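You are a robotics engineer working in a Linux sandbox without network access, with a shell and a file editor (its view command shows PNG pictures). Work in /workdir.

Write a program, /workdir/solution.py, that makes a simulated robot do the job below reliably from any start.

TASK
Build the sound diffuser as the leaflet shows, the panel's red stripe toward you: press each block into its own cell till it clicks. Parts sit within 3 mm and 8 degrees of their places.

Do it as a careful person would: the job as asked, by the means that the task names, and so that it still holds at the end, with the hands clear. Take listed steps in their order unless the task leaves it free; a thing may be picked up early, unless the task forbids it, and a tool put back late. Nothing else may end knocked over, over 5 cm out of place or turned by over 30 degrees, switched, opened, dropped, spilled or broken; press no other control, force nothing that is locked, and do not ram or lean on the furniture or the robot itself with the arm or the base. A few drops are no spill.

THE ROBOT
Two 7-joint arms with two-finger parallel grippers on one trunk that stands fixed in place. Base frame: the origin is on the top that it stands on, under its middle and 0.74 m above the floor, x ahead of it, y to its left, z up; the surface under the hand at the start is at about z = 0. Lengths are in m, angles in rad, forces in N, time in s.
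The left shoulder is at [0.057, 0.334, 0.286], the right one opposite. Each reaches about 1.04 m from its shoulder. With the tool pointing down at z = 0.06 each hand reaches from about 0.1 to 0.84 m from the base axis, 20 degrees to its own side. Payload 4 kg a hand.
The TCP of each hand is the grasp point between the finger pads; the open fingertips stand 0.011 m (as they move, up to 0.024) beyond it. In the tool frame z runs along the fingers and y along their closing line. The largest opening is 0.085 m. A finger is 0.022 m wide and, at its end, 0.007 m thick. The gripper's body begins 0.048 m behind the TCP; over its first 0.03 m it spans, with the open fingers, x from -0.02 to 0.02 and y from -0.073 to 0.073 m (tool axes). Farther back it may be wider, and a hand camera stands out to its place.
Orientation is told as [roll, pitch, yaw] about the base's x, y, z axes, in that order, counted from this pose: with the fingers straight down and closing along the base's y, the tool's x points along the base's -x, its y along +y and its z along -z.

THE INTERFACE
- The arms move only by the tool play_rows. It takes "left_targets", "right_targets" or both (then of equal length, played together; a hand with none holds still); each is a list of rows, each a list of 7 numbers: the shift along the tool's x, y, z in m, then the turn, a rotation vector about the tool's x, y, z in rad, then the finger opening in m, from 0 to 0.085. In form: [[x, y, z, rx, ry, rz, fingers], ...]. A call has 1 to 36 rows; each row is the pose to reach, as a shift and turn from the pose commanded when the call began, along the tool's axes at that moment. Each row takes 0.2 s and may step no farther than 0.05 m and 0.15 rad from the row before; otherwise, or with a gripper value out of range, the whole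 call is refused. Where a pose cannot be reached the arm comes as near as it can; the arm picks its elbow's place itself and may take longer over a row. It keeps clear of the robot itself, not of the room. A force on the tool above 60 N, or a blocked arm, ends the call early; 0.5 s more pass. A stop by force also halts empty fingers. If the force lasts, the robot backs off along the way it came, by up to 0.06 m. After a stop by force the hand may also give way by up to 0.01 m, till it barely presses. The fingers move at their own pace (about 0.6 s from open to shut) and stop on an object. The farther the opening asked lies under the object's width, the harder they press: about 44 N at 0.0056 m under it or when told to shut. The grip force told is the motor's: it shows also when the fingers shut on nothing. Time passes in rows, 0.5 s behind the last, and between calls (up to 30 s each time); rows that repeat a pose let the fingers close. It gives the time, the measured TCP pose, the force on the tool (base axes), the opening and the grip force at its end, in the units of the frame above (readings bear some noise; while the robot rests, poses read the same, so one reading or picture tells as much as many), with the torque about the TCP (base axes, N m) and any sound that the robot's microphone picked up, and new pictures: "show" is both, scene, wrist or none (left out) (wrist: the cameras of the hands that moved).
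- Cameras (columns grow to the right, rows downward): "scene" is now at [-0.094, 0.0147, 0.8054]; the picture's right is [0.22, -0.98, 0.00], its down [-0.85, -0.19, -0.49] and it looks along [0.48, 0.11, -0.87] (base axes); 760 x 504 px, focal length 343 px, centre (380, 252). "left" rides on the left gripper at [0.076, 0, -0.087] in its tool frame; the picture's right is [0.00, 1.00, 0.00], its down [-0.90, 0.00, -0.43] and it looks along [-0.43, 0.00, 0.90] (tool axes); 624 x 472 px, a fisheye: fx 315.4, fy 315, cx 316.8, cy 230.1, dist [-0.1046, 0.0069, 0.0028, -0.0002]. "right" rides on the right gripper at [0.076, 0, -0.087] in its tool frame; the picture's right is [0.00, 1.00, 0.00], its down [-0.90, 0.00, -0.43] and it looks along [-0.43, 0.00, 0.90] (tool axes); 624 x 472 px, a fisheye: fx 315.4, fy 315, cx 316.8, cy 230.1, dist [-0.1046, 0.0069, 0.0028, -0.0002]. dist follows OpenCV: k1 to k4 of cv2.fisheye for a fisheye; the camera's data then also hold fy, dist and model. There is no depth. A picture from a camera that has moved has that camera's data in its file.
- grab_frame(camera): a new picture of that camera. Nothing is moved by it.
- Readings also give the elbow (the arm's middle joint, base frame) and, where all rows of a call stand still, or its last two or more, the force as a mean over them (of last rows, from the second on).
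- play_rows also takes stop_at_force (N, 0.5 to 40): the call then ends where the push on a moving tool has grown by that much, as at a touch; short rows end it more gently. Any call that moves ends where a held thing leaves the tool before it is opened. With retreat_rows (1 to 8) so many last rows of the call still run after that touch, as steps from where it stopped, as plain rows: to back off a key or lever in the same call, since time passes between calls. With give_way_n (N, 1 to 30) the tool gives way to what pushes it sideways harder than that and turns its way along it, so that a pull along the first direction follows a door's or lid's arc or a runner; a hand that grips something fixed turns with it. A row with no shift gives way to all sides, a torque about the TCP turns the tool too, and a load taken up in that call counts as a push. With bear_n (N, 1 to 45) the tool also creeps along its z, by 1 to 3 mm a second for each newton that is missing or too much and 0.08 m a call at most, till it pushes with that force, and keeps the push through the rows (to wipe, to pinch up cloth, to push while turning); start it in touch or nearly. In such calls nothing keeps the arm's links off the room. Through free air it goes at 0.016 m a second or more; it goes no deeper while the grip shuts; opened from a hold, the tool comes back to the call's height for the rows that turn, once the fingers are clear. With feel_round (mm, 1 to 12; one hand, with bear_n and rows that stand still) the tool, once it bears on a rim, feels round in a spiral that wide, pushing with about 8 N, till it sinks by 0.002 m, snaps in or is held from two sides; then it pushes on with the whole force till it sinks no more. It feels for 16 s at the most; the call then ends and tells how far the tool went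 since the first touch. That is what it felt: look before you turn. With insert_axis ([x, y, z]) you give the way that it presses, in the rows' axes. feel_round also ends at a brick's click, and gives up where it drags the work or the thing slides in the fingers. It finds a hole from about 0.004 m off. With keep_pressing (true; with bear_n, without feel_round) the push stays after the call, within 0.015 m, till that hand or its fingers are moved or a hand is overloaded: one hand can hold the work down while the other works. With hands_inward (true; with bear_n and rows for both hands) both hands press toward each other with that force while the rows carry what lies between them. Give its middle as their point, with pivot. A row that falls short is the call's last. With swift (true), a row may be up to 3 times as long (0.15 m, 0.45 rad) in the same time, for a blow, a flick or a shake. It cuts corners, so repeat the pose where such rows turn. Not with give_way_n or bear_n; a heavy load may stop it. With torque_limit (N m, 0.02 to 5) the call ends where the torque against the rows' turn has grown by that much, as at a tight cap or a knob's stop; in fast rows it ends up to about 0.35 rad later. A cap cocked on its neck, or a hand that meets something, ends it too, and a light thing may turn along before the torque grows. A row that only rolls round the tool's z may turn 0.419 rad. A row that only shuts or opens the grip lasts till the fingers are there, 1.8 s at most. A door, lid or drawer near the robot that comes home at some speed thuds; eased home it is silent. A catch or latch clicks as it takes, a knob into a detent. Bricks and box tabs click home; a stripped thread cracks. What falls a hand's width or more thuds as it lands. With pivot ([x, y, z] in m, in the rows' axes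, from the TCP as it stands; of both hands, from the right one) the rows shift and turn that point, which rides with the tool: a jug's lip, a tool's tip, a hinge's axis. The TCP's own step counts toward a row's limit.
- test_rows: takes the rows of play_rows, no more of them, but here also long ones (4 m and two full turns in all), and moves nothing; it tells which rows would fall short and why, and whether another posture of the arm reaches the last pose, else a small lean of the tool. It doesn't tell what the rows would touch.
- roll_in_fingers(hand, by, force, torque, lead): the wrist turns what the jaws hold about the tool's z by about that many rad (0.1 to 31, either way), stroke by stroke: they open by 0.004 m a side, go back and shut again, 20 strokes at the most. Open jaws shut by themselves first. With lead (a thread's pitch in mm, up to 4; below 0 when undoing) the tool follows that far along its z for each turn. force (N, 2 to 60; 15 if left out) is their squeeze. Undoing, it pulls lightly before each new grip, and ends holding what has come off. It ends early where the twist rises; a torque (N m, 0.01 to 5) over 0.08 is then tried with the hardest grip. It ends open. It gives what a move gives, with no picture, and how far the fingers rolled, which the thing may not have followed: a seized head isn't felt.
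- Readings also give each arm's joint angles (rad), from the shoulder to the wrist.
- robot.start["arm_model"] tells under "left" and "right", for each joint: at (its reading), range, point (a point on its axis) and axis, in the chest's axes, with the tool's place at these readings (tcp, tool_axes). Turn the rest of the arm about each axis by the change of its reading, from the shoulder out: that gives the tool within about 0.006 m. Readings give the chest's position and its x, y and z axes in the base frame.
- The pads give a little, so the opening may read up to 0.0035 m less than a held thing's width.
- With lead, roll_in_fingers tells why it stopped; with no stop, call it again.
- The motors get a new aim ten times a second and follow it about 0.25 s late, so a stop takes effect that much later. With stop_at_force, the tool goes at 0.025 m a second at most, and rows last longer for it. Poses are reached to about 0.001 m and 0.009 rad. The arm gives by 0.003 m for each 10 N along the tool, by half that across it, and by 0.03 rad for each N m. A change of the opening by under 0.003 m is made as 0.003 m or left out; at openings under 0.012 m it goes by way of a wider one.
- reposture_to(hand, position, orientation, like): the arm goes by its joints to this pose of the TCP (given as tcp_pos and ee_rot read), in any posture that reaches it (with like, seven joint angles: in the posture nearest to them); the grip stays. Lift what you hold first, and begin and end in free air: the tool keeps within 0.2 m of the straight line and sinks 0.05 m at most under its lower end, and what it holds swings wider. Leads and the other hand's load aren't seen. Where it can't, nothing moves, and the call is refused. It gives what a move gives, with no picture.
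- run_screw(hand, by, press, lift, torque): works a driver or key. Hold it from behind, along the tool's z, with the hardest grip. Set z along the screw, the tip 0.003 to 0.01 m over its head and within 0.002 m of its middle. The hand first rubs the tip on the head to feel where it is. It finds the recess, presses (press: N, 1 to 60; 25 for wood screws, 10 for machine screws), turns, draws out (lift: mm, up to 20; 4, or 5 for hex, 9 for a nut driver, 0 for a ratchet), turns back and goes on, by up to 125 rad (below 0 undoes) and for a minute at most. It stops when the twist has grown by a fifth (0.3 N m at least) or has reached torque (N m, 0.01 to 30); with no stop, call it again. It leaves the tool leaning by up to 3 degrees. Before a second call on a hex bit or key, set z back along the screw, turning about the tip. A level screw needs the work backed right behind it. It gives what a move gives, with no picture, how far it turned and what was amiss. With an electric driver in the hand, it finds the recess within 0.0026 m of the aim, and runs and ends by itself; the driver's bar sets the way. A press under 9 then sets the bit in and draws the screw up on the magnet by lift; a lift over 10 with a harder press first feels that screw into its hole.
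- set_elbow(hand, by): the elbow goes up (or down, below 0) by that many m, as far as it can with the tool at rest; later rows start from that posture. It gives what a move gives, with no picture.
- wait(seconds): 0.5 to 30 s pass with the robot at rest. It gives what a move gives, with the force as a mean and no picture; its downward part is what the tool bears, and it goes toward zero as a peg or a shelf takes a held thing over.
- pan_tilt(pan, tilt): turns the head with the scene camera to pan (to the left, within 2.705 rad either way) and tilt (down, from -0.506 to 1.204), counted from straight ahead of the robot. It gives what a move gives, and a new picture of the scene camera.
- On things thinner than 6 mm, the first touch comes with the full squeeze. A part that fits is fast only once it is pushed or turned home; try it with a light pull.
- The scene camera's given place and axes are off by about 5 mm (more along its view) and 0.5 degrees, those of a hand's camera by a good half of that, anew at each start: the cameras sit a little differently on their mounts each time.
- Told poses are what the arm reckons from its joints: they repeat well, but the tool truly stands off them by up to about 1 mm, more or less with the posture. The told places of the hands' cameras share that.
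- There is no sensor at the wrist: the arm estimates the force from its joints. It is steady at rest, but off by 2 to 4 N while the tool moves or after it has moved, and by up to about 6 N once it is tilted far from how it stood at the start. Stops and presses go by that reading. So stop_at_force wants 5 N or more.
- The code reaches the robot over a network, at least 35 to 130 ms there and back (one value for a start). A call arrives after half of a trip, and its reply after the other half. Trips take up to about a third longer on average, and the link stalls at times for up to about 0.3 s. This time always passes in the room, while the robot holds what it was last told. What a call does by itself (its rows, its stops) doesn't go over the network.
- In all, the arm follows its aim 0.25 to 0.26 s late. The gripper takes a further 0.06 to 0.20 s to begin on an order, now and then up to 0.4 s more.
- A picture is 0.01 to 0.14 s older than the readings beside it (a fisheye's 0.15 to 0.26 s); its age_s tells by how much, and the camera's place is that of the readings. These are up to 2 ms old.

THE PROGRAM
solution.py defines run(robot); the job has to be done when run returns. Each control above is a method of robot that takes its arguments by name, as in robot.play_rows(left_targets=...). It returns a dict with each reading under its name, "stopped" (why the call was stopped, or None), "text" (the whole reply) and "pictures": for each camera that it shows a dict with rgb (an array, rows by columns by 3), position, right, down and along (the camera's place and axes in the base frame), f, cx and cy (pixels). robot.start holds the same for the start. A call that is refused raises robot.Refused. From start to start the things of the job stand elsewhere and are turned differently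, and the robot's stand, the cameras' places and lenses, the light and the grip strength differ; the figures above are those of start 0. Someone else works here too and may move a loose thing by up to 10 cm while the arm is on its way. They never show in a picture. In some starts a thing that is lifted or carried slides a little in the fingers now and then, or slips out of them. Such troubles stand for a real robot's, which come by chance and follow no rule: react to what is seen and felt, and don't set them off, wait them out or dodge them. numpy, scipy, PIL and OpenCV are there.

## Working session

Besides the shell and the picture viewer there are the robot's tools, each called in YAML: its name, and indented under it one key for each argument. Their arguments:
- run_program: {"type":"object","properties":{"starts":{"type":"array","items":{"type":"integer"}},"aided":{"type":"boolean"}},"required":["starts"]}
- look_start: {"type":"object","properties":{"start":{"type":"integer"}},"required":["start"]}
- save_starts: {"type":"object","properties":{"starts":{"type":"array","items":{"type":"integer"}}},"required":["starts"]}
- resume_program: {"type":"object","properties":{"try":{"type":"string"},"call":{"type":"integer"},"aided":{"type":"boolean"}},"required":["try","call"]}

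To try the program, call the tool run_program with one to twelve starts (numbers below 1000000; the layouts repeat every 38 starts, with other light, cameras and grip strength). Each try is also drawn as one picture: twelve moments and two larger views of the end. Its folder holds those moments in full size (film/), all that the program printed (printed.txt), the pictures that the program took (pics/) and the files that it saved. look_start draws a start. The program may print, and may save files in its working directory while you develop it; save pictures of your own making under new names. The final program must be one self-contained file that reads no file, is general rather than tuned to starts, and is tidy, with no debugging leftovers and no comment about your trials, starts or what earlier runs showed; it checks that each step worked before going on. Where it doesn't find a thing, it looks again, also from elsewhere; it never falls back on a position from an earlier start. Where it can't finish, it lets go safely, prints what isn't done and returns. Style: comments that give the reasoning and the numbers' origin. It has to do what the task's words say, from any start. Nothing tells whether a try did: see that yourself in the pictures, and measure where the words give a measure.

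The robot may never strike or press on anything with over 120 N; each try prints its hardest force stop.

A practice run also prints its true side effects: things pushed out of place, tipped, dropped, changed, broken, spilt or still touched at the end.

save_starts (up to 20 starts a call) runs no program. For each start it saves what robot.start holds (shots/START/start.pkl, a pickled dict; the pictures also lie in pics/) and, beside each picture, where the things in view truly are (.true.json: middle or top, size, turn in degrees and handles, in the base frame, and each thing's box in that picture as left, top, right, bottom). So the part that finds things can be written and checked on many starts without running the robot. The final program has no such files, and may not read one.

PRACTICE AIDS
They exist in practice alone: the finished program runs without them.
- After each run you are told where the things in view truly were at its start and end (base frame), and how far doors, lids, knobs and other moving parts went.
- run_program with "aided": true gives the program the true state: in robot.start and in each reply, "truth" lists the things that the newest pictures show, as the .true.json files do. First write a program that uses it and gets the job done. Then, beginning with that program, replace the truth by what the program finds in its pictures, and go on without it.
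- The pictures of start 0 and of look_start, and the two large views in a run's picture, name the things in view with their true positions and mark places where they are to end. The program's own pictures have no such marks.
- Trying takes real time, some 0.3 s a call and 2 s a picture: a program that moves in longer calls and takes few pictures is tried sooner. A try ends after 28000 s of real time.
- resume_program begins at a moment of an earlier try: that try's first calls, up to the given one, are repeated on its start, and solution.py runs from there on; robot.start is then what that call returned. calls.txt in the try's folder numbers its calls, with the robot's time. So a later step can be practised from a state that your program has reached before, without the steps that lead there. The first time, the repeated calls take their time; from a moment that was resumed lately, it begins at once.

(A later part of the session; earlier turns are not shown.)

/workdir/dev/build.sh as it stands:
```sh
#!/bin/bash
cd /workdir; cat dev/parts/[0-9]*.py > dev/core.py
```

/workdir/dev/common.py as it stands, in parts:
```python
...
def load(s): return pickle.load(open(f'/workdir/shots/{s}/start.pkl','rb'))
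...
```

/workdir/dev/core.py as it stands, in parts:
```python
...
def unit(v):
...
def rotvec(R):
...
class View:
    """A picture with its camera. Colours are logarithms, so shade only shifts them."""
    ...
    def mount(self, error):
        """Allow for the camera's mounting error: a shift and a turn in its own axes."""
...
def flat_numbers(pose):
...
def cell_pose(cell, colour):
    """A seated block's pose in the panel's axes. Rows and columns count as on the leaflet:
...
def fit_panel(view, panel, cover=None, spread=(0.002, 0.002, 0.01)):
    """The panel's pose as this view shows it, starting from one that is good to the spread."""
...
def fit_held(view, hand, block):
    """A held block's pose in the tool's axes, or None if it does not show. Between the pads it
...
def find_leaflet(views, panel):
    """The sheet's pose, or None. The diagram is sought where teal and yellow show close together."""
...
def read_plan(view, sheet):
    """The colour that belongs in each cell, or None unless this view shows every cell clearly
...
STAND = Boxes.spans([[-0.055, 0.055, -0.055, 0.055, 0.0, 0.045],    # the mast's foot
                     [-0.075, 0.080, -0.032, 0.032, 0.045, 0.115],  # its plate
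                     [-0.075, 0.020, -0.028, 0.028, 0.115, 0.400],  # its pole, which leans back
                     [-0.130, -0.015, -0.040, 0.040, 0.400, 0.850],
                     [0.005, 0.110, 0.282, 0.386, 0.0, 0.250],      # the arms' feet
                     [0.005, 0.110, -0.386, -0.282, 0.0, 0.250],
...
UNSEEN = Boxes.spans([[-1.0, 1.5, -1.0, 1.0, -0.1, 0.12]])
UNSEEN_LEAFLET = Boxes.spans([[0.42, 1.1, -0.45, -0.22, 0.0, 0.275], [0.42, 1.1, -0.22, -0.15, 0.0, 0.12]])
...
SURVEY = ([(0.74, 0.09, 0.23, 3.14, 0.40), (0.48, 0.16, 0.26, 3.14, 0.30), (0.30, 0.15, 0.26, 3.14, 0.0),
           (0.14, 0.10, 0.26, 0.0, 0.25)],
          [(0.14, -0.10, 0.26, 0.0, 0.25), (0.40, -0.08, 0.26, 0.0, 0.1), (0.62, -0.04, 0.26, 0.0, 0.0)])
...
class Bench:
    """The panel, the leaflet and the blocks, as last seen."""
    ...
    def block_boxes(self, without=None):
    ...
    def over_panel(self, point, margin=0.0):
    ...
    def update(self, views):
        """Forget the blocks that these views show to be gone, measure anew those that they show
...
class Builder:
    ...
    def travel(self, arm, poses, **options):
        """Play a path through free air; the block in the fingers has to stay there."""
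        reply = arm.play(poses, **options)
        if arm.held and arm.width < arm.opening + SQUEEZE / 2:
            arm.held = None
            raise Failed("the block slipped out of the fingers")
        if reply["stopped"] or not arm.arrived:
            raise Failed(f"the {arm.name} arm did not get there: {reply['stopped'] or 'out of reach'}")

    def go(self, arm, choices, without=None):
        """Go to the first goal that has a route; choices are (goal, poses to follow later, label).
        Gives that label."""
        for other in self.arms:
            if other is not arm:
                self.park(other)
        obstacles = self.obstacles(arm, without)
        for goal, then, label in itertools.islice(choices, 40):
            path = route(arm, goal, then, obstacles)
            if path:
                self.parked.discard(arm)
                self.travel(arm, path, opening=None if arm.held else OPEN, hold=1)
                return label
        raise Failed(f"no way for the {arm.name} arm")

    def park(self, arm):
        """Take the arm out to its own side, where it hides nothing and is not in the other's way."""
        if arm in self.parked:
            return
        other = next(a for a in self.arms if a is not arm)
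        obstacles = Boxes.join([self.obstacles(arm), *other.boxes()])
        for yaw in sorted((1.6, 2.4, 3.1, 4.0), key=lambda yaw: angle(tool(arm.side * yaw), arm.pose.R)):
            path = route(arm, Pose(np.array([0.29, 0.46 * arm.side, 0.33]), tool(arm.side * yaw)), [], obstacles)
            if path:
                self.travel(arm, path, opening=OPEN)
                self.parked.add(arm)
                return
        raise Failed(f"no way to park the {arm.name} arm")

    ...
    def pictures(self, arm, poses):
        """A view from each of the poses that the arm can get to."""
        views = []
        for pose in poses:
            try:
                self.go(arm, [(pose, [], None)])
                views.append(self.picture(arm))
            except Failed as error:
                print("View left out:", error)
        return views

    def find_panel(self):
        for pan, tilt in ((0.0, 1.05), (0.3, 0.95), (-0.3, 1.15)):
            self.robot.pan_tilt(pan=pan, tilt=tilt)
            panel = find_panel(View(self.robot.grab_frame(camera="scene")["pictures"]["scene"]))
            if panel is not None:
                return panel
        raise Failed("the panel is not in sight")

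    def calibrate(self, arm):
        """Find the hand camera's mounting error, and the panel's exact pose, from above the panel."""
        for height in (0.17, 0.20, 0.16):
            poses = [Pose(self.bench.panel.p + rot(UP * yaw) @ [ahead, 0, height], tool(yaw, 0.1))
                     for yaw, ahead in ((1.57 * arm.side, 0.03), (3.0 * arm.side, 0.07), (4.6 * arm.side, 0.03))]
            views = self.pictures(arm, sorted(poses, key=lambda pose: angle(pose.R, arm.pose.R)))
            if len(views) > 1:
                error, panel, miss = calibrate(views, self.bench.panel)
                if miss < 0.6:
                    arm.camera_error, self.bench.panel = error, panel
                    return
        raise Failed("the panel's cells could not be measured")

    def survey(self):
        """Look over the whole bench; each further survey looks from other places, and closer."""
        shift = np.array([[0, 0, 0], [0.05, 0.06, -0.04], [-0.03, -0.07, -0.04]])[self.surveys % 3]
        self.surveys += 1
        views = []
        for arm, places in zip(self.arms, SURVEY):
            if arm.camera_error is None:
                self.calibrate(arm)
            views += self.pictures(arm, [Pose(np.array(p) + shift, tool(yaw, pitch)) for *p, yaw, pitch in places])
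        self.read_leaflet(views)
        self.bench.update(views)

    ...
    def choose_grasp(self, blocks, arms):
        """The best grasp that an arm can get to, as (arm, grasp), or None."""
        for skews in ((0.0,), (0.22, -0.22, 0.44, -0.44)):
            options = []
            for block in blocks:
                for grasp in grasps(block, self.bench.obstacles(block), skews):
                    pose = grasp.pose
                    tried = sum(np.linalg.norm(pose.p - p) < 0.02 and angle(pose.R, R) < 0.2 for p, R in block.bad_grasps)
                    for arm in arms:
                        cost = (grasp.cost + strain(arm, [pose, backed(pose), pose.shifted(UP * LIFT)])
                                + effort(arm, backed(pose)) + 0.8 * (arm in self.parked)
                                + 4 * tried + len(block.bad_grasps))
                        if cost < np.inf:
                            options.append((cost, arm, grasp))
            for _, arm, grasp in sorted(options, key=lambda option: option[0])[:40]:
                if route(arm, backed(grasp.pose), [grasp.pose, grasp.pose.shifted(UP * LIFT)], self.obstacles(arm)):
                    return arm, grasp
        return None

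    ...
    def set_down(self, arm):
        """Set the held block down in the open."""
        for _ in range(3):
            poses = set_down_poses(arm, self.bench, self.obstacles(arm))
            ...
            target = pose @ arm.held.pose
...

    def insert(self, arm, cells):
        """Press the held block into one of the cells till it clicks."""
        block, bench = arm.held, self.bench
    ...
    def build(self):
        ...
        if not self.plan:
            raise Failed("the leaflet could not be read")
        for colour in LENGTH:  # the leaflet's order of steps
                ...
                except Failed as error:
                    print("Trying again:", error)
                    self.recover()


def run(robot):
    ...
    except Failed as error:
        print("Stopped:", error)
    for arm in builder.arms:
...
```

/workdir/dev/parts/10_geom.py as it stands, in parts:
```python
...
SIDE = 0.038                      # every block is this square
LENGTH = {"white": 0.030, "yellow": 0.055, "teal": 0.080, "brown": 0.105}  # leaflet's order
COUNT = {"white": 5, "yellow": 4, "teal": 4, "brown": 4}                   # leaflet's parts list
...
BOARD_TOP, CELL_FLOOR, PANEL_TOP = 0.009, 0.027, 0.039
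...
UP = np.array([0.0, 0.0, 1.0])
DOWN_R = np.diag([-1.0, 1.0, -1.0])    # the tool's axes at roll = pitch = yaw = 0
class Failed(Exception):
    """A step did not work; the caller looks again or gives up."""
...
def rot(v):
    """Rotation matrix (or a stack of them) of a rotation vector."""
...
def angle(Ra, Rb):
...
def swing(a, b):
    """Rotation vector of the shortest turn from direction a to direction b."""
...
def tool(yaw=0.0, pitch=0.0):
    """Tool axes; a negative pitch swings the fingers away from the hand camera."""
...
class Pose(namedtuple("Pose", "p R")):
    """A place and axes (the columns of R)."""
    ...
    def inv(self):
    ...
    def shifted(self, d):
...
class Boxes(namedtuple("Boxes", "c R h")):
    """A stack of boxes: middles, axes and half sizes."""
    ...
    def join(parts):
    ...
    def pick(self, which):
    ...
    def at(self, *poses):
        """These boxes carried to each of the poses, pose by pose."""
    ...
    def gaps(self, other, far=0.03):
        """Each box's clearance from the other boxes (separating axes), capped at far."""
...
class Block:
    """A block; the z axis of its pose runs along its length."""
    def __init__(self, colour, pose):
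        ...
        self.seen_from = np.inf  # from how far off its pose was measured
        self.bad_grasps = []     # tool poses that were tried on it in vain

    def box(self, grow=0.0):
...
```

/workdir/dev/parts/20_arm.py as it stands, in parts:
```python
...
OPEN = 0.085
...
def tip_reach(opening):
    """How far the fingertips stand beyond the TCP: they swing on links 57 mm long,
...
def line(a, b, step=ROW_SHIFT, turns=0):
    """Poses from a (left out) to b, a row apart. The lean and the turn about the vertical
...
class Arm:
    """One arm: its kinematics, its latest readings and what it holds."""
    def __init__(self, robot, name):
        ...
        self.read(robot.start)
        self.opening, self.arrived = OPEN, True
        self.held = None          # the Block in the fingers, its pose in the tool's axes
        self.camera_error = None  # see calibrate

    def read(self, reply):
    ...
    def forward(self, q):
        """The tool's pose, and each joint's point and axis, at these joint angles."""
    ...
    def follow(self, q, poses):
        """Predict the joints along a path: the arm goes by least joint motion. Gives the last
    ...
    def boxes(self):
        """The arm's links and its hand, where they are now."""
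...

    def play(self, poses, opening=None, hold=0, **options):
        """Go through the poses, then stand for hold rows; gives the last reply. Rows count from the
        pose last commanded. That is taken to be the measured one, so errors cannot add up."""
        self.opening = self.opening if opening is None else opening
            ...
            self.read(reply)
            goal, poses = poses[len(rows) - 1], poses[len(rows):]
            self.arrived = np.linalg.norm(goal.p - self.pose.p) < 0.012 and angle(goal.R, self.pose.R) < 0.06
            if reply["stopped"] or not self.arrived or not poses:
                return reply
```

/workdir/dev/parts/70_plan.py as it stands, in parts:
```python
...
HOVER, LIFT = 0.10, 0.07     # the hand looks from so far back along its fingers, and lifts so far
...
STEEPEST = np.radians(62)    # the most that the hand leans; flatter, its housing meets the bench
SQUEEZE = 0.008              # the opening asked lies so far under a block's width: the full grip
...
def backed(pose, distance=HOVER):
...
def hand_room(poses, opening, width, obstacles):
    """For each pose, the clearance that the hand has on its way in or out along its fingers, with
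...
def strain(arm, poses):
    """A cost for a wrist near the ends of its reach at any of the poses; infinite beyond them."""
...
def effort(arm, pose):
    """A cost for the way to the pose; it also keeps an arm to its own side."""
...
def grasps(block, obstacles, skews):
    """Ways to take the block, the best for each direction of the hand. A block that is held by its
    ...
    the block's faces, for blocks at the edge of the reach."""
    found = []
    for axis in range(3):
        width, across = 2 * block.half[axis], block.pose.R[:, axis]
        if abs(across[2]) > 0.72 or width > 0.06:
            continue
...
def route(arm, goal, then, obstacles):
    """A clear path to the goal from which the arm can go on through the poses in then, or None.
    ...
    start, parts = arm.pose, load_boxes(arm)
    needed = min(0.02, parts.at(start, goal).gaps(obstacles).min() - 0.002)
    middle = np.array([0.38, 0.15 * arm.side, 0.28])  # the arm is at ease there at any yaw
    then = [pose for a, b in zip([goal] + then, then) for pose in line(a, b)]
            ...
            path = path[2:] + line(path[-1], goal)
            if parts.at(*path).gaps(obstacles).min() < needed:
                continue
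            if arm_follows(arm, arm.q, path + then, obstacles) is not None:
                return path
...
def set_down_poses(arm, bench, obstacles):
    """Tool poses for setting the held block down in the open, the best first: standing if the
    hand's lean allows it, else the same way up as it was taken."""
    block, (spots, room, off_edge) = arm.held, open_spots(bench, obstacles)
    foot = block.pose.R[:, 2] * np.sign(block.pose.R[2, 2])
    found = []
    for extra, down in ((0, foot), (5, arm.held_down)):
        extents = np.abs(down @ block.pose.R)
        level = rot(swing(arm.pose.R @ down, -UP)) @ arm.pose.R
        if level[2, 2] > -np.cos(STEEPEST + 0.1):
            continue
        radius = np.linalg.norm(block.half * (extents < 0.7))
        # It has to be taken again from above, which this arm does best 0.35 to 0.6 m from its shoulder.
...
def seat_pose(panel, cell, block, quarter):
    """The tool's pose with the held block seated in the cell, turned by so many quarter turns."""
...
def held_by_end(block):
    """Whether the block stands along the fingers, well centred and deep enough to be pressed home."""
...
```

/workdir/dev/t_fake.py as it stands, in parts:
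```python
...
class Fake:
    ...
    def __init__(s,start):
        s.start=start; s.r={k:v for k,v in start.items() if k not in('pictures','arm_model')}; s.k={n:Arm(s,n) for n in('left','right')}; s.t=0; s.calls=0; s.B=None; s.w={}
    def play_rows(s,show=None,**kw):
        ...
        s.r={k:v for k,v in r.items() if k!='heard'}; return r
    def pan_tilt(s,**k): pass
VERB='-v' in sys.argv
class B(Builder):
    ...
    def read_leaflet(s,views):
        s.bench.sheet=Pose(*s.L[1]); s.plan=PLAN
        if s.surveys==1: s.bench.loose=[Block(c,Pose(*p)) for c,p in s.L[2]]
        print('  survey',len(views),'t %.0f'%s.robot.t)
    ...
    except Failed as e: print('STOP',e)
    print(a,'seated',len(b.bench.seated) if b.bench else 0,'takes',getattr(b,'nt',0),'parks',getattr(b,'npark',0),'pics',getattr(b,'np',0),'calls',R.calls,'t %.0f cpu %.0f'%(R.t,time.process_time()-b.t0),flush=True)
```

```bash
cd /workdir/dev; cat > parts/80_job.py <<'EOF'


# ---------------------------------------------------------------- the job
GUARD = 9.0      # N; a touch. The force reading is off by up to 4 N while the arm moves.
PRESS = 26.0     # N; a block clicks home at about 16 N
RELEASE = 0.052  # the opening that lets go of a block among its neighbours
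CELL_DEPTH = PANEL_TOP - CELL_FLOOR
PARKING = np.array([0.29, 0.46, 0.33])  # the left hand's; high up and beside the bench
EASY = [-1.55, 0.55, -0.9, 2.0, 0.7, 1.1, 0.0]  # joints there: elbow up and out, all far from their ends


class Builder:
    def __init__(self, robot):
        self.robot, self.arms = robot, [Arm(robot, "left"), Arm(robot, "right")]
        self.bench, self.plan = None, {}
        self.parked, self.surveys = set(), 0
        self.vain = []  # tool poses at which a grasp has failed

    def other(self, arm):
        return self.arms[arm is self.arms[0]]

    # ------------------------------------------------------------ moving
    def obstacles(self, arm):
        parts = [self.bench.obstacles() if self.bench else STAND, *self.other(arm).boxes()]
        parts += [] if self.surveys else [UNSEEN]
        parts += [] if self.bench and self.bench.sheet else [UNSEEN_LEAFLET]
        return Boxes.join(parts)

    def move(self, arm, poses, **options):
        """Play a path; a block in the fingers has to stay there. Tells whether the arm got through."""
        self.parked.discard(arm)
        stopped = arm.play(poses, **options)
        if arm.held and arm.width < arm.opening + SQUEEZE / 2:
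            arm.held = None
            raise Failed("the block slipped out of the fingers")
        return arm.arrived and not stopped

    def travel(self, arm, poses, **options):
        if not self.move(arm, poses, **options):
            raise Failed(f"the {arm.name} arm was stopped on its way")

    def go(self, arm, choices):
        """Go to the first goal that has a route; choices are (goal, poses to follow later, label).
        Gives that label."""
        self.park(self.other(arm))
        obstacles = self.obstacles(arm)
        for goal, then, label in itertools.islice(choices, 40):
            path = route(arm, goal, then, obstacles)
            if path:
                self.travel(arm, path, opening=None if arm.held else OPEN, hold=1)
                return label
        raise Failed(f"no way for the {arm.name} arm")

    def park(self, arm):
        """Take the arm out to its own side, where it hides nothing and is not in the other's way.
        Its elbow drifts as it works; there it has the room to take an easy posture again."""
        if arm in self.parked:
            return
        place, obstacles = PARKING * [1, arm.side, 1], self.obstacles(arm)
        goals = [Pose(place, tool(arm.side * yaw)) for yaw in (3.1, 2.4, 1.6, 4.0)]
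        paths = (route(arm, goal, [], obstacles) for goal in sorted(goals, key=lambda g: angle(g.R, arm.pose.R)))
        path = next(filter(None, paths), None)
        self.travel(arm, path or line(arm.pose, Pose(np.r_[arm.pose.p[:2], place[2]], arm.pose.R)), opening=OPEN)
        if not path or arm.awkward():
            arm.reposture(goals[0], EASY)
        self.parked.add(arm)

    # ------------------------------------------------------------ looking
    def picture(self, arm):
        held = [arm.held.box(0.006).at(arm.pose)] if arm.held else []
        view = View(self.robot.grab_frame(camera=arm.name)["pictures"][arm.name], arm,
                    Boxes.join([*self.other(arm).boxes(), arm.boxes()[0].pick([0])] + held))
        if arm.camera_error is not None:
            view.mount(arm.camera_error)
        return view

    def pictures(self, arm, poses):
        """A view from each of the poses that the arm can get to."""
        views = []
        for pose in poses:
            try:
                self.go(arm, [(pose, [], None)])
                views.append(self.picture(arm))
            except Failed as error:
                print("View left out:", error)
        return views

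    def find_panel(self):
        """The panel's rough pose, from the head camera."""
        for pan, tilt in ((0.0, 1.05), (0.3, 0.95), (-0.3, 1.15)):
            self.robot.pan_tilt(pan=pan, tilt=tilt)
            panel = find_panel(View(self.robot.grab_frame(camera="scene")["pictures"]["scene"]))
            if panel is not None:
                return panel
        raise Failed("the panel is not in sight")

    def calibrate(self, arm):
        """Find the hand camera's mounting error, and the panel's exact pose, from above the panel.
        Gives the views taken."""
        for height in (0.17, 0.20, 0.185):
            poses = [Pose(self.bench.panel.p + rot(UP * yaw) @ [ahead, 0, height], tool(yaw, 0.1))
                     for yaw, ahead in ((1.57 * arm.side, 0.03), (3.0 * arm.side, 0.07), (4.6 * arm.side, 0.03))]
            views = self.pictures(arm, poses)
            if len(views) > 1:
                error, panel, miss = calibrate(views, self.bench.panel)
                if miss < 0.6:
                    arm.camera_error, self.bench.panel = error, panel
                    return views
        raise Failed("the panel's cells could not be measured")

    def survey(self):
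        """Look over the whole bench; each further survey looks from other places, and closer."""
        shift = np.array([[0, 0, 0], [0.05, 0.06, -0.04], [-0.03, -0.07, -0.04]])[self.surveys % 3]
        views = []
        for arm, places in zip(self.arms, SURVEY):
            if arm.camera_error is None:
                views += self.calibrate(arm)
            views += self.pictures(arm, [Pose(np.array(p) + shift, tool(yaw, pitch)) for *p, yaw, pitch in places])
        self.read_leaflet(views)
        self.bench.update(views)
        self.surveys += 1

    def read_leaflet(self, views):
        sheet = find_leaflet(views, self.bench.panel)
        plan = sheet and next(filter(None, (read_plan(view, sheet) for view in views)), None)
        if plan:
            self.bench.sheet, self.plan = sheet, plan

    def check_load(self, arm):
        """Look at how the block sits in the fingers, since it may have slid, and at what lies
        below. Gives the view."""
        view = self.picture(arm)
        arm.held.pose = fit_held(view, arm.pose, arm.held) or arm.held.pose
        view.arms = Boxes.join([view.arms, arm.held.box(0.006).at(arm.pose)])
        self.bench.update([view])
        return view

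    # ------------------------------------------------------------ taking a block
    def choose_grasp(self, blocks, arms):
        """The best grasp that an arm can get to, as (arm, grasp), or None."""
        for skews in ((0.0,), (0.22, -0.22, 0.44, -0.44)):
            options = []
            for grasp in (g for block in blocks for g in grasps(block, self.bench.obstacles(block), skews)):
                pose = grasp.pose
                tried = sum(1.5 + 4 * (angle(pose.R, R) < 0.2) for p, R in self.vain if np.linalg.norm(pose.p - p) < 0.03)
                for arm in arms:
                    cost = (grasp.cost + tried + strain(arm, [pose, backed(pose), pose.shifted(UP * LIFT)])
                            + effort(arm, backed(pose)) + 0.8 * (arm in self.parked))
                    if cost < np.inf:
                        options.append((cost, arm, grasp))
            for _, arm, grasp in sorted(options, key=lambda option: option[0])[:40]:
                # The other arm will be out of the way by then.
                if route(arm, backed(grasp.pose), [grasp.pose, grasp.pose.shifted(UP * LIFT)], self.bench.obstacles()):
                    return arm, grasp
        return None

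    def fetch(self, colour):
        """Pick up a block that is in the way on the panel, else one of that colour or, if all
        are hemmed in, a neighbour. Gives the arm."""
        loose = self.bench.loose
        wanted = [b for b in loose if self.bench.over_panel(b.pose.p)] or [b for b in loose if b.colour == colour]
        near = [b for b in loose if b not in wanted and any(np.linalg.norm(b.pose.p - w.pose.p) < 0.13 for w in wanted)]
        choice = self.choose_grasp(wanted, self.arms) or self.choose_grasp(near, self.arms)
        # Look from just above it, since it may have been moved, and choose again.
        for _ in range(3):
            if choice is None:
                break
            arm, grasp = choice
            self.vain.append(grasp.pose)
            self.go(arm, [(backed(grasp.pose), [grasp.pose, grasp.pose.shifted(UP * LIFT)], None)])
            self.bench.update([self.picture(arm)])
            if grasp.block not in loose:
                raise Failed(f"the {grasp.block.colour} block is no longer there")
            self.vain.pop()
            choice = self.choose_grasp([grasp.block], [arm])
            if choice and np.linalg.norm(backed(choice[1].pose).p - arm.pose.p) < 0.04 \
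                    and angle(choice[1].pose.R, arm.pose.R) < 0.45:
                self.take(*choice)
                return arm
        raise Failed(f"no {colour} block is in sight and in reach")

    def take(self, arm, grasp):
        block = grasp.block
        self.vain.append(grasp.pose)
        self.travel(arm, line(arm.pose, backed(grasp.pose)), opening=grasp.opening)
        self.move(arm, line(arm.pose, grasp.pose, 0.02), stop_at_force=GUARD)
        if np.linalg.norm(arm.pose.p - grasp.pose.p) > 0.004:
            raise Failed("the fingers touched something on their way down")
        pose = arm.pose.inv() @ block.pose
        arm.play([], opening=grasp.width - SQUEEZE, hold=2)
        if abs(arm.width - grasp.width) > 0.003:
            raise Failed(f"the fingers did not shut on the {block.colour} block's faces")
        self.vain.pop()
        self.bench.loose.remove(block)
        # The pads have centred the block and turned it square to them.
        face = pose.R[:, np.abs(pose.R[1]).argmax()]
        square = rot(swing(face * np.sign(face[1]), np.eye(3)[1]))
        arm.held = Block(block.colour, Pose(pose.p * [1, 0, 1], square @ pose.R))
        self.travel(arm, line(arm.pose, arm.pose.shifted(UP * LIFT), 0.02))

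    # ------------------------------------------------------------ placing it
    def let_go(self, arm, opening, away):
        arm.held = None
        arm.play([], opening=opening, hold=2)
        self.travel(arm, line(arm.pose, arm.pose.shifted(away), 0.025))

    def set_down(self, arm):
        """Set the held block down in the open."""
        for _ in range(4):
            poses = set_down_poses(arm, self.bench, self.obstacles(arm))
            pose = self.go(arm, ((p.shifted(UP * LIFT), [p, backed(p)], p) for p in poses))
            target = pose @ arm.held.pose
            self.check_load(arm)
            pose = target @ arm.held.pose.inv()
            if (hand_room([pose], OPEN, arm.width, self.obstacles(arm))[0] > 0 and angle(pose.R, arm.pose.R) < 0.3
                    and arm.held.box(0.01).at(pose).gaps(self.bench.block_boxes())[0] > 0):
                self.travel(arm, line(arm.pose, pose.shifted(UP * 0.012), 0.025))
                self.move(arm, line(arm.pose, pose.shifted(-UP * 0.008), 0.0025), stop_at_force=GUARD - 2)
                self.bench.loose.append(Block(arm.held.colour, target))
                return self.let_go(arm, OPEN, -arm.pose.R[:, 2] * HOVER)
        raise Failed("no place to set the block down")

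    def insert(self, arm, cells):
        """Press the held block into one of the cells till it clicks."""
        block, bench = arm.held, self.bench
        # The block's foot passes 15 mm over the tallest seated block.
        rise = UP * (max([CELL_DEPTH] + [LENGTH[c] for c in bench.seated.values()]) + 0.015)

        def fits(pose):
            return (held_by_end(block) and hand_room([pose], RELEASE, SIDE, self.obstacles(arm))[0] > 0
                    and block.box().at(pose).gaps(Boxes.join(b.box() for b in bench.loose))[0] > 0)

        for _ in range(3):
            ways = [(seat_pose(bench.panel, cell, block, quarter), (cell, quarter)) for cell in cells for quarter in range(4)]
            cell, quarter = self.go(arm, ((pose.shifted(rise), [pose], way) for pose, way
                                          in sorted(ways, key=lambda w: effort(arm, w[0])) if fits(pose)))
            # Block and panel are measured in the same picture, so the camera's errors largely cancel.
            view = self.check_load(arm)
            panel = fit_panel(view, bench.panel, Boxes.join([view.arms, bench.block_boxes()]))
            seat = seat_pose(panel, cell, block, quarter)
            if not fits(seat):
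                continue
            if self.lower_into(arm, seat, rise):
                clicked = arm.clicked
                bench.seated[cell] = block.colour
                self.let_go(arm, RELEASE, UP * 0.035)
                if not (clicked or self.press_on_top(arm, panel @ cell_pose(cell, block.colour), block.half[2])):
                    bench.loose.append(Block(block.colour, bench.panel @ cell_pose(cell, bench.seated.pop(cell))))
                    raise Failed("the block did not go home")
                return self.travel(arm, line(arm.pose, seat.shifted(rise + UP * 0.01)))
            self.travel(arm, line(arm.pose, Pose(np.r_[arm.pose.p[:2], seat.p[2]] + rise, arm.pose.R), 0.02))
        raise Failed("the block did not go into its cell")

    def lower_into(self, arm, seat, rise):
        """Lower the held block into its cell and press it. Tells whether it went in."""
        self.travel(arm, line(arm.pose, seat.shifted(rise)), hold=1)
        arm.clicked = False
        self.move(arm, line(arm.pose, seat.shifted(-UP * 0.004), 0.02), stop_at_force=GUARD)
        if CELL_DEPTH / 2 < arm.pose.p[2] - seat.p[2] < CELL_DEPTH + 0.006 and not arm.clicked:
            # It stands on a wall.
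            self.move(arm, [], hold=5, bear_n=PRESS, feel_round=4, insert_axis=(-UP @ arm.pose.R).tolist())
        if arm.pose.p[2] - seat.p[2] < CELL_DEPTH / 2 and not arm.clicked:
            # The arm gives by 0.7 mm for each N.
            self.move(arm, line(arm.pose, arm.pose.shifted(-UP * 0.025), 0.002), stop_at_force=PRESS)
            return True
        return arm.clicked

    def press_on_top(self, arm, block_pose, half_length):
        """Press a block that did not click with the shut fingertips. Tells whether it is home: it
        clicks now, or it stays at the height of a seated block under twice the force that seats it."""
        top = Pose(block_pose.p + UP * half_length + arm.pose.R[:, 2] * -tip_reach(0.0), arm.pose.R)
        arm.play([], opening=0.0, hold=2)
        self.move(arm, line(arm.pose, top.shifted(UP * 0.005), 0.01), stop_at_force=GUARD)
        self.move(arm, line(arm.pose, top.shifted(-UP * 0.03), 0.002), stop_at_force=PRESS + 8)
        return arm.clicked or abs(arm.pose.p[2] - top.p[2]) < 0.004

    # ------------------------------------------------------------ the whole job
    def free(self, arm):
        """Get the hand clear and empty after a step that failed."""
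        if arm.held:
            self.move(arm, line(arm.pose, arm.pose.shifted(UP * max(0.0, 0.15 + LENGTH[arm.held.colour] - arm.pose.p[2])), 0.02))
            self.check_load(arm)
            self.set_down(arm)
        elif arm.pose.p[2] < 0.15:
            arm.play([], opening=min(OPEN, arm.width + 0.015), hold=2)
            arm.play(line(arm.pose, backed(arm.pose), 0.02))

    def recover(self, failures):
        """Free the hand and look again: nearby, and everywhere if a block is missing or steps keep failing."""
        for arm in self.arms:
            if arm not in self.parked:
                self.free(arm)
                self.bench.update([self.picture(arm)])
                if failures > 1:
                    self.park(arm)
        if len(self.bench.blocks()) < sum(COUNT.values()) or failures % 3 == 0:
            self.survey()

    def empty_cells(self, colour):
        return [cell for cell, c in self.plan.items() if c == colour and cell not in self.bench.seated]

    def fill(self, colour):
        """One step of the leaflet: all blocks of a colour. A block takes up to three handlings; many
        more mean that it cannot be done."""
        failures, upset, handlings = 0, False, 0
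        while self.empty_cells(colour):
            handlings += 1
            if handlings > 20:
                raise Failed(f"a {colour} block cannot be placed")
            try:
                if upset:
                    self.recover(failures)
                    upset = False
                for arm in self.arms:
                    if arm.awkward():
                        self.park(arm)
                arm = self.fetch(colour)
                if arm.held.colour == colour and held_by_end(arm.held):
                    self.insert(arm, self.empty_cells(colour))
                    failures = handlings = 0
                else:
                    self.set_down(arm)
            except (Failed, self.robot.Refused) as error:
                print("Trying again:", error)
                failures, upset = failures + 1, True

    def build(self):
        for arm in self.arms[::-1]:
            self.park(arm)
        self.bench = Bench(self.find_panel())
        while self.surveys < 3 and not (self.plan and len(self.bench.loose) >= sum(COUNT.values())):
            self.survey()
        if not self.plan:
            raise Failed("the leaflet could not be read")
        for colour in LENGTH:
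            self.fill(colour)

    def finish(self):
        """Leave the hands empty and clear, and tell what is not done."""
        for arm in self.arms:
            try:
                self.free(arm)
                self.park(arm)
            except (Failed, self.robot.Refused) as error:
                print(f"The {arm.name} arm is not clear:", error)
        missing = {colour: n - list(self.bench.seated.values() if self.bench else []).count(colour) for colour, n in COUNT.items()}
        if any(missing.values()):
            print("Not done. Blocks still to press in:", {colour: n for colour, n in missing.items() if n})
        else:
            print("Done: every block is pressed home in its cell.")


def run(robot):
    builder = Builder(robot)
    try:
        builder.build()
    except (Failed, robot.Refused) as error:
        print("Stopped:", error)
    builder.finish()
EOF
python - <<'EOF'
import re
def sub(f,a,b):
    s=open(f).read(); assert a in s,(f,a); open(f,'w').write(s.replace(a,b))
sub('parts/10_geom.py','        self.bad_grasps = []     # tool poses that were tried on it in vain\n','')
sub('parts/20_arm.py','''        self.opening, self.arrived = OPEN, True
''','''        self.opening, self.arrived, self.clicked = OPEN, True, False
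''')
sub('parts/20_arm.py','''    def play(self, poses''','''    def awkward(self):
        """Whether the elbow has drifted over the top or far down, or a joint toward its end."""
        return not -0.1 < self.q[1] < 1.35 or np.abs(self.q[[0, 2, 4]]).max() > 2.6

    def reposture(self, pose, joints):
        turn = Rotation.from_matrix(pose.R @ DOWN_R).as_euler("xyz")
        self.read(self.robot.reposture_to(hand=self.name, position=pose.p.tolist(), orientation=turn.tolist(), like=joints))

    def play(self, poses''')
sub('parts/20_arm.py','''then stand for hold rows; gives the last reply. Rows count from the
        pose last commanded. That is taken to be the measured one, so errors cannot add up."""''','''then stand for hold rows; gives why it was stopped, or None. Rows count
        from the pose last commanded. That is taken to be the measured one, so errors cannot add up."""''')
sub('parts/20_arm.py','''            goal, poses = poses[len''','''            self.clicked |= "snap" in str(reply.get("heard"))
            goal, poses = poses[len''')
sub('parts/20_arm.py','                return reply','                return reply["stopped"]')
sub('parts/70_plan.py','''    needed = min(0.02, parts.at(start, goal).gaps(obstacles).min() - 0.002)
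''','''    room = lambda poses: parts.at(*poses).gaps(obstacles).reshape(len(poses), -1).min(1)
    at_ends = room([start, goal])
    if at_ends[1] < 0.003:
        return None
''')
sub('parts/70_plan.py','''            if parts.at(*path).gaps(obstacles).min() < needed:
                continue
''','''            # 2 cm of room are wanted, less only near an end that has less.
            from_ends = np.linalg.norm(np.array([pose.p for pose in path])[:, None] - [start.p, goal.p], axis=2)
            if (room(path) < np.minimum(0.02, (at_ends - 0.003 + 0.15 * from_ends).min(1))).any():
                continue
''')
sub('parts/70_plan.py','''standing if the
    hand's lean allows it, else the same way up as it was taken."""''','''standing if the
    hand's lean allows it, else lying."""''')
sub('parts/70_plan.py','''    foot = block.pose.R[:, 2] * np.sign(block.pose.R[2, 2])
    found = []
    for extra, down in ((0, foot), (5, arm.held_down)):
        extents''','''    found = []
    for axis, extra in enumerate((5, 5, 0)):
        down = block.pose.R[:, axis] * np.sign(block.pose.R[2, axis])
        extents''')
sub('parts/70_plan.py','''        level = rot(swing(arm.pose.R @ down, -UP)) @ arm.pose.R
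        if level[2, 2] > -np.cos(STEEPEST + 0.1):
            continue
''','''        if down[2] < np.cos(STEEPEST + 0.1):
            continue
        level = rot(swing(arm.pose.R @ down, -UP)) @ arm.pose.R
''')
sub('t_fake.py','''    def pan_tilt''','''    def reposture_to(s,hand,position,orientation,like):
        a=s.k[hand]; g=Pose(np.array(position),Rotation.from_euler('xyz',orientation).as_matrix()@DOWN_R); q=np.array(like)
        q=a.follow(q,line(a.forward(q)[0],g))[0]
        if VERB: print('  reposture',hand,a.q,q)
        a.q,a.pose=q,g; s.t+=8; s.nr=getattr(s,'nr',0)+1
        s.r[hand+'_tcp_pos']=g.p; s.r[hand+'_ee_rot']=np.array(orientation); s.r[hand+'_joint angles']=q
        return s.r
    def pan_tilt''')
sub('t_fake.py',"if s.surveys==1:","if s.surveys==0:")
sub('t_fake.py',"'calls',R.calls","'rep',getattr(R,'nr',0),'calls',R.calls")
EOF
./build.sh; python - <<'EOF'
import sys; sys.argv=['x']
from t_fake import *
R=Fake(common.load(0))
for n,sd in(('left',1),('right',-1)):
    a=R.k[n]; p,pts,_=a.forward(np.array(EASY)); print(p.p,p.R[:,2],p.R[:,0],pts[3])
    g=Pose(PARKING*[1,sd,1],tool(sd*3.1)); q=a.follow(np.array(EASY),line(p,g))[0]; print(q,a.forward(q)[1][3])
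Q=np.array([[common.load(s)[n+'_joint angles'] for n in('left','right')] for s in range(38)]); print(Q.min(0),Q.max(0))
EOF
timeout 550 python t_fake.py 3 6 7 10 30 31 2>&1 | uniq -c | cut -c5-130 | head -50
```

```text
[0.207 0.63  0.146] [-0.255  0.034 -0.966] [ 0.935  0.263 -0.238] [0.057 0.546 0.647]
[-1.914 -0.248 -1.079  1.859 -0.221  1.406  0.926] [0.088 0.225 0.692]
[ 0.207 -0.63   0.146] [-0.255 -0.034 -0.966] [ 0.935 -0.262 -0.238] [ 0.057 -0.546  0.647]
[-1.914 -0.248 -1.079  1.858 -0.221  1.406  0.926] [ 0.088 -0.225  0.692]
[[-0.965  0.197 -1.716  1.395 -0.417  1.19  -2.653]
 [-0.569  0.206 -1.237  1.391  0.066  1.21   2.386]] [[ 0.754  0.668  1.173  1.742  0.67   1.613  2.815]
 [ 0.466  0.593 -0.286  1.628  0.543  1.478  2.576]]
  2 View left out: no way for the left arm
  6 View left out: no way for the right arm
  1 STOP the panel's cells could not be measured
  1 3 seated 0 takes 0 parks 3 pics 8 rep 2 calls 11 t 55 cpu 1
  2 View left out: no way for the left arm
  6 View left out: no way for the right arm
  1 STOP the panel's cells could not be measured
  1 6 seated 0 takes 0 parks 3 pics 8 rep 2 calls 11 t 55 cpu 1
  2 View left out: no way for the left arm
  6 View left out: no way for the right arm
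  1 STOP the panel's cells could not be measured
  1 7 seated 0 takes 0 parks 3 pics 8 rep 2 calls 11 t 55 cpu 1
  2 View left out: no way for the left arm
  6 View left out: no way for the right arm
  1 STOP the panel's cells could not be measured
  1 10 seated 0 takes 0 parks 3 pics 8 rep 2 calls 11 t 55 cpu 1
  2 View left out: no way for the left arm
  1   survey 11 t 64
  3 Trying again: no way for the right arm
  1 View left out: no way for the right arm
  1   survey 6 t 413
  4 Trying again: no way for the right arm
  2 View left out: no way for the left arm
  1 View left out: no way for the right arm
  1   survey 4 t 948
  1 30 seated 17 takes 36 parks 21 pics 95 rep 8 calls 449 t 1081 cpu 16
  2 View left out: no way for the left arm
  6 View left out: no way for the right arm
  1 STOP the panel's cells could not be measured
  1 31 seated 0 takes 0 parks 3 pics 8 rep 2 calls 11 t 55 cpu 1
```

```bash
cd /workdir; ls runs/009_start3 runs/009_start3/film; ls runs; ls runs/009* -d
```

```text
runs/009_start3:
calls.txt
film
film.png
pics
printed.txt
solution.py
views.pkl

runs/009_start3/film:
00_0s.png
01_3s.png
02_3s.png
03_3s.png
04_10s.png
05_10s.png
06_17s.png
07_17s.png
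08_22s.png
09_28s.png
10_28s.png
11_28s.png
002_start1
004_start0
005_start0
005_start2
006_start0
007_start0
008_start0
009_start10
009_start19
009_start28
009_start3
009_start30
009_start31
009_start6
009_start7
runs/009_start10
runs/009_start19
runs/009_start28
runs/009_start3
runs/009_start30
runs/009_start31
runs/009_start6
runs/009_start7
```

View /workdir/runs/009_start3/film/04_10s.png

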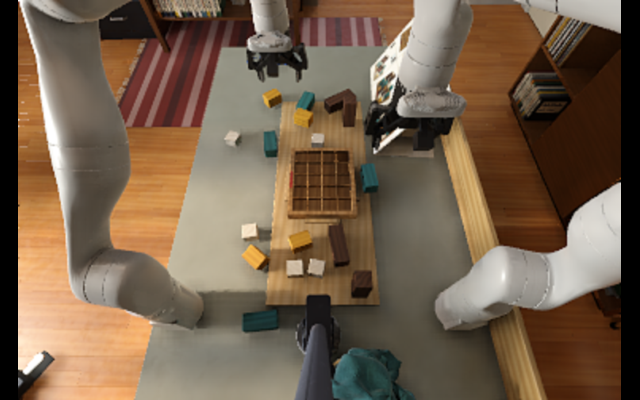

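```bash
cd /workdir/dev; python - <<'EOF'
import sys; sys.argv=['x']
from t_fake import *
R=Fake(common.load(0)); a=R.k['left']
def swivel(q):
    pts=a.forward(q)[1]; w=unit(pts[5]-pts[1]); n=unit(UP-w*w[2]); s=np.cross(n,w); e=pts[3]-pts[1]; return np.degrees(np.arctan2(e@s,e@n))
print('start',swivel(a.q))
for P in([.30,.46,.30],[.33,.50,.30]):
  for sw in(35,45):
    def f(x):
        p=a.forward(x)[0]; return np.r_[p.p-P,p.R[:2,2],x[6],(swivel(x)-sw)/57]
    q=least_squares(f,a.q).x; p,pts,_=a.forward(q); yaw=rotvec(p.R@DOWN_R)[2]; print(P,sw,q,'yaw %.2f'%yaw,pts[3])
for tgt in([.42,0,.17],[.15,.05,.1],[.7,.1,.1]):
  for dy in(-2.6,-1.3,0,1.3,2.6):
    r=a.follow(q,line(p,Pose(np.array(tgt),tool(yaw+dy))))
    print(tgt,'%.1f'%(yaw+dy),r and (r[0],round(swivel(r[0]))))
EOF
```

```text
start 39.56170257937091
[0.3, 0.46, 0.3] 35 [-1.904  0.423 -1.844  1.919  0.416  1.362  0.   ] yaw 3.09 [-0.007  0.484  0.672]
[0.3, 0.46, 0.3] 45 [-1.814  0.535 -1.894  1.919  0.51   1.428  0.   ] yaw 2.93 [-0.004  0.53   0.651]
[0.33, 0.5, 0.3] 35 [-1.728  0.435 -1.601  1.809  0.444  1.367  0.   ] yaw -3.11 [0.022 0.497 0.67 ]
[0.33, 0.5, 0.3] 45 [-1.697  0.549 -1.706  1.809  0.549  1.437 -0.   ] yaw 3.03 [0.021 0.541 0.648]
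[0.42, 0, 0.17] 0.4 (array([ 0.076,  1.05 , -1.456,  1.543,  1.045,  1.485,  1.148]), 67)
[0.42, 0, 0.17] 1.7 (array([ 0.118,  0.88 , -1.194,  1.544,  0.838,  1.301, -0.009]), 50)
[0.42, 0, 0.17] 3.0 (array([ 0.203,  0.752, -0.944,  1.548,  0.643,  1.176, -1.16 ]), 37)
[0.42, 0, 0.17] 4.3 (array([ 0.302,  0.672, -0.731,  1.552,  0.484,  1.105, -2.333]), 27)
[0.42, 0, 0.17] 5.6 None
[0.15, 0.05, 0.1] 0.4 (array([ 0.425,  0.677, -1.196,  2.263,  0.909,  0.831,  0.471]), 39)
[0.15, 0.05, 0.1] 1.7 (array([-1.269, -0.466, -2.239,  2.27 , -0.611,  0.663,  0.892]), -23)
[0.15, 0.05, 0.1] 3.0 (array([-1.45 , -0.397, -2.491,  2.276, -0.436,  0.588, -0.597]), -15)
[0.15, 0.05, 0.1] 4.3 (array([-1.605, -0.363, -2.692,  2.281, -0.3  ,  0.551, -2.042]), -10)
[0.15, 0.05, 0.1] 5.6 None
[0.7, 0.1, 0.1] 0.4 (array([ 0.07 ,  1.34 , -1.357,  0.681,  1.262,  1.619,  1.979]), 75)
[0.7, 0.1, 0.1] 1.7 (array([ 0.087,  1.282, -1.15 ,  0.678,  1.066,  1.547,  0.716]), 63)
[0.7, 0.1, 0.1] 3.0 (array([ 0.119,  1.22 , -0.909,  0.681,  0.84 ,  1.474, -0.528]), 50)
[0.7, 0.1, 0.1] 4.3 (array([ 0.168,  1.165, -0.651,  0.687,  0.599,  1.412, -1.755]), 36)
[0.7, 0.1, 0.1] 5.6 None
```

```bash
cd /workdir/dev; cat > sub.py <<'EOF'
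def sub(f,a,b):
    f='/workdir/dev/'+f; s=open(f).read(); assert s.count(a)==1,(f,a,s.count(a)); open(f,'w').write(s.replace(a,b))
EOF
python - <<'EOF'
from sub import sub
sub('parts/80_job.py','[0.29, 0.46, 0.33]','[0.32, 0.50, 0.32]')
sub('parts/80_job.py','[-1.55, 0.55, -0.9, 2.0, 0.7, 1.1, 0.0]','[-1.75, 0.55, -1.8, 1.8, 0.55, 1.45, 0.0]')
sub('parts/80_job.py','(3.1, 2.4, 1.6, 4.0)','(3.0, 2.3, 1.6, 3.9)')
EOF
./build.sh; timeout 550 python t_fake.py 3 6 7 10 30 31 2>&1 | uniq -c | cut -c5-130 | head -50
```

```text
  1   survey 13 t 60
  1 Trying again: no way for the right arm
  1 3 seated 17 takes 33 parks 14 pics 79 rep 5 calls 392 t 889 cpu 11
  1   survey 13 t 60
  1 Trying again: no way for the right arm
  1 6 seated 17 takes 36 parks 14 pics 87 rep 2 calls 434 t 984 cpu 11
  1   survey 13 t 60
  3 Trying again: no brown block is in sight and in reach
  1 View left out: no way for the right arm
  1   survey 6 t 870
  3 Trying again: no brown block is in sight and in reach
  1   survey 7 t 904
  3 Trying again: no brown block is in sight and in reach
  1 View left out: no way for the right arm
  1   survey 6 t 944
  3 Trying again: no brown block is in sight and in reach
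  1 View left out: no way for the left arm
  1 View left out: no way for the right arm
  1   survey 5 t 980
  3 Trying again: no brown block is in sight and in reach
  1 View left out: no way for the left arm
  1   survey 6 t 1010
  3 Trying again: no brown block is in sight and in reach
  1 View left out: no way for the right arm
  1   survey 6 t 1048
  2 Trying again: no brown block is in sight and in reach
  1 STOP a brown block cannot be placed
  1 7 seated 16 takes 31 parks 24 pics 117 rep 6 calls 426 t 1064 cpu 21
  1   survey 13 t 60
  1 10 seated 17 takes 33 parks 8 pics 79 rep 1 calls 395 t 890 cpu 11
  1   survey 13 t 60
  3 Trying again: no way for the right arm
  1 View left out: no way for the right arm
  1   survey 6 t 181
  3 Trying again: no way for the right arm
  1   survey 7 t 219
  1 30 seated 17 takes 37 parks 16 pics 101 rep 2 calls 453 t 1036 cpu 11
  1   survey 13 t 60
  1 Trying again: no way for the right arm
  1 STOP a yellow block cannot be placed
  1 31 seated 5 takes 28 parks 5 pics 69 rep 0 calls 309 t 579 cpu 6
```

```bash
cd /workdir/dev; cat > debug.py <<'EOF'


# ================================================================ DEBUG (not in the final file)
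import pickle as _pk, time as _time, traceback as _tb
np.set_printoptions(precision=1, suppress=True, linewidth=170)
_D = dict(calls=0, t=0.0, meta=[], states={}, truth=[], last=None)


class _Proxy:
    def __init__(s, r):
        s._r, s.start, s.Refused = r, r.start, r.Refused

    def __getattr__(s, k):
        f = getattr(s._r, k)

        def g(**kw):
            try:
                r = f(**kw)
            except s.Refused as e:
                print('   REFUSED', k, e)
                raise
            _D['calls'] += 1; _D['t'] = r.get('t', _D['t']); _D['last'] = r
            if k == 'grab_frame':
                _D['truth'] = r.get('truth') or []; _D['pic'] = r['pictures'][kw['camera']]
            if r.get('stopped') or r.get('heard') or k == 'reposture_to' or 'feel_round' in kw:
                n = 'left' if 'left_targets' in kw or kw.get('hand') == 'left' else 'right'
                _log('  ', k, n, {a: b for a, b in kw.items() if a in ('stop_at_force', 'feel_round')}, 'tcp', np.array(r[n + '_tcp_pos']) * 1e3,
                     'F', np.array(r[n + '_ft_force']), 'w %.1f' % (r[n + '_gripper_width'] * 1e3), 'heard', r.get('heard'), str(r.get('stopped'))[:(200 if 'feel_round' in kw else 60)])
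            return r
        return g


def _log(*a):
    print('[%d %.0f]' % (_D['calls'], _D['t']), *a, flush=True)


def _err(colour, p):
    T = [np.array(t['centre']) for t in _D['truth'] if colour in t['name'] and 'centre' in t]
    return (p - min(T, key=lambda c: np.linalg.norm(c - p))) * 1e3 if T else None


def _state(s):
    b = s.bench
    return dict(panel=b and tuple(b.panel), sheet=b and b.sheet and tuple(b.sheet), seated=b and dict(b.seated),
                loose=b and [(k.colour, tuple(k.pose), k.seen_from) for k in b.loose], plan=dict(s.plan), surveys=s.surveys,
                parked=[a.name for a in s.parked], vain=[tuple(v) for v in s.vain],
                arms=[dict(pose=tuple(a.pose), q=a.q, width=a.width, opening=a.opening, err=a.camera_error,
                           held=a.held and (a.held.colour, tuple(a.held.pose))) for a in s.arms])


def _dump():
    _pk.dump(dict(meta=_D['meta'], states=_D['states'], model=_D['model']), open('dbg.pkl', 'wb'))


class _Stop(Exception):
    pass


_B = Builder


class Builder(_B):
    def picture(s, arm):
        v = super().picture(arm)
        _D['meta'].append(dict(call=_D['calls'], arm=arm.name, lens=v.lens, jpg=cv2.imencode('.png', _D['pic']['rgb'])[1], truth=_D['truth'], state=_state(s), tag=_D.get('tag')))
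        return v

    def calibrate(s, arm):
        _D['tag'] = 'calib'; v = super().calibrate(arm); _D['tag'] = 'survey'
        _log('calibrated', arm.name, arm.camera_error * 1e3, flat_numbers(s.bench.panel) * [1e3, 1e3, 57.3]); return v

    def survey(s):
        _D['tag'] = 'survey'; super().survey()
        _log('survey', s.surveys, 'plan', bool(s.plan), [sum(b.colour == c for b in s.bench.blocks()) for c in COUNT], 'cpu %.0f' % _time.process_time())

    def fetch(s, colour):
        _D['states'][_D['calls']] = _state(s); _D['tag'] = 'hover'
        if len(_D['states']) % 4 == 0: _dump()
        if len(s.bench.seated) >= STOP_SEATED or _D['t'] > STOP_T: raise _Stop()
        _log('fetch', colour, [sum(b.colour == c for b in s.bench.blocks()) for c in COUNT])
        return super().fetch(colour)

    def take(s, arm, g):
        _log(' take', arm.name, g.block.colour, g.block.pose.p * 1e3, 'err', _err(g.block.colour, g.block.pose.p), 'cost %.1f lean %.0f' % (g.cost, np.degrees(np.arccos(-g.pose.R[2, 2]))))
        super().take(arm, g)

    def check_load(s, arm):
        before = arm.held.pose; _D['tag'] = 'load'
        v = super().check_load(arm); p = arm.held.pose
        _log('  load', 'FIT NONE' if p is before else '', 'shift', (p.p - before.p) * 1e3, 'turn %.1f' % np.degrees(angle(p.R, before.R)), 'err', _err(arm.held.colour, (arm.pose @ p).p), 'w %.1f' % (arm.width * 1e3))
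        return v

    def lower_into(s, arm, seat, rise):
        r = super().lower_into(arm, seat, rise)
        _log('  lowered', r, 'click', arm.clicked, 'off seat', (arm.pose.p - seat.p) * 1e3, 'block at', (seat @ arm.held.pose).p * 1e3)
        return r

    def set_down(s, arm):
        super().set_down(arm); b = s.bench.loose[-1]
        _log(' set down', b.pose.p * 1e3, 'up' if abs(b.pose.R[2, 2]) > .7 else 'lying')


def run(robot):
    st = None
    if RESUME:
        d = _pk.load(open('/workdir/runs/%s/dbg.pkl' % RESUME[0], 'rb')); st = d['states'][RESUME[1]]
        robot.start['arm_model'] = d['model']; _D['calls'] = RESUME[1]
    _D['model'] = robot.start['arm_model']
    b = Builder(_Proxy(robot))
    try:
        if st:
            b.bench = Bench(Pose(*st['panel'])); b.bench.sheet = Pose(*st['sheet']); b.bench.seated = st['seated']
            for c, p, f in st['loose']:
                b.bench.loose.append(Block(c, Pose(*p))); b.bench.loose[-1].seen_from = f
            b.plan, b.surveys, b.vain = st['plan'], st['surveys'], [Pose(*v) for v in st['vain']]
            b.parked = {a for a in b.arms if a.name in st['parked']}
            for a, x in zip(b.arms, st['arms']): a.camera_error, a.opening = x['err'], x['opening']
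            for colour in LENGTH: b.fill(colour)
        else:
            b.build()
    except (Failed, robot.Refused) as e:
        print('Stopped:', e)
    except _Stop:
        print('debug stop')
    except Exception:
        print(_tb.format_exc()[-1500:])
    _dump()
    b.finish()
    _log('end; cpu %.0f' % _time.process_time())
EOF
cat > mk.sh <<'EOF'
#!/bin/bash
# usage: mk.sh [STOP_SEATED [STOP_T [RESUME]]]  -> debug solution.py
cd /workdir; dev/build.sh; (cat dev/core.py dev/debug.py; echo; echo "STOP_SEATED, STOP_T, RESUME = ${1:-99}, ${2:-2500}, ${3:-None}") > solution.py; python -c "import solution"
EOF
chmod +x mk.sh; ./mk.sh 7 420
```

```text
(no output)
```

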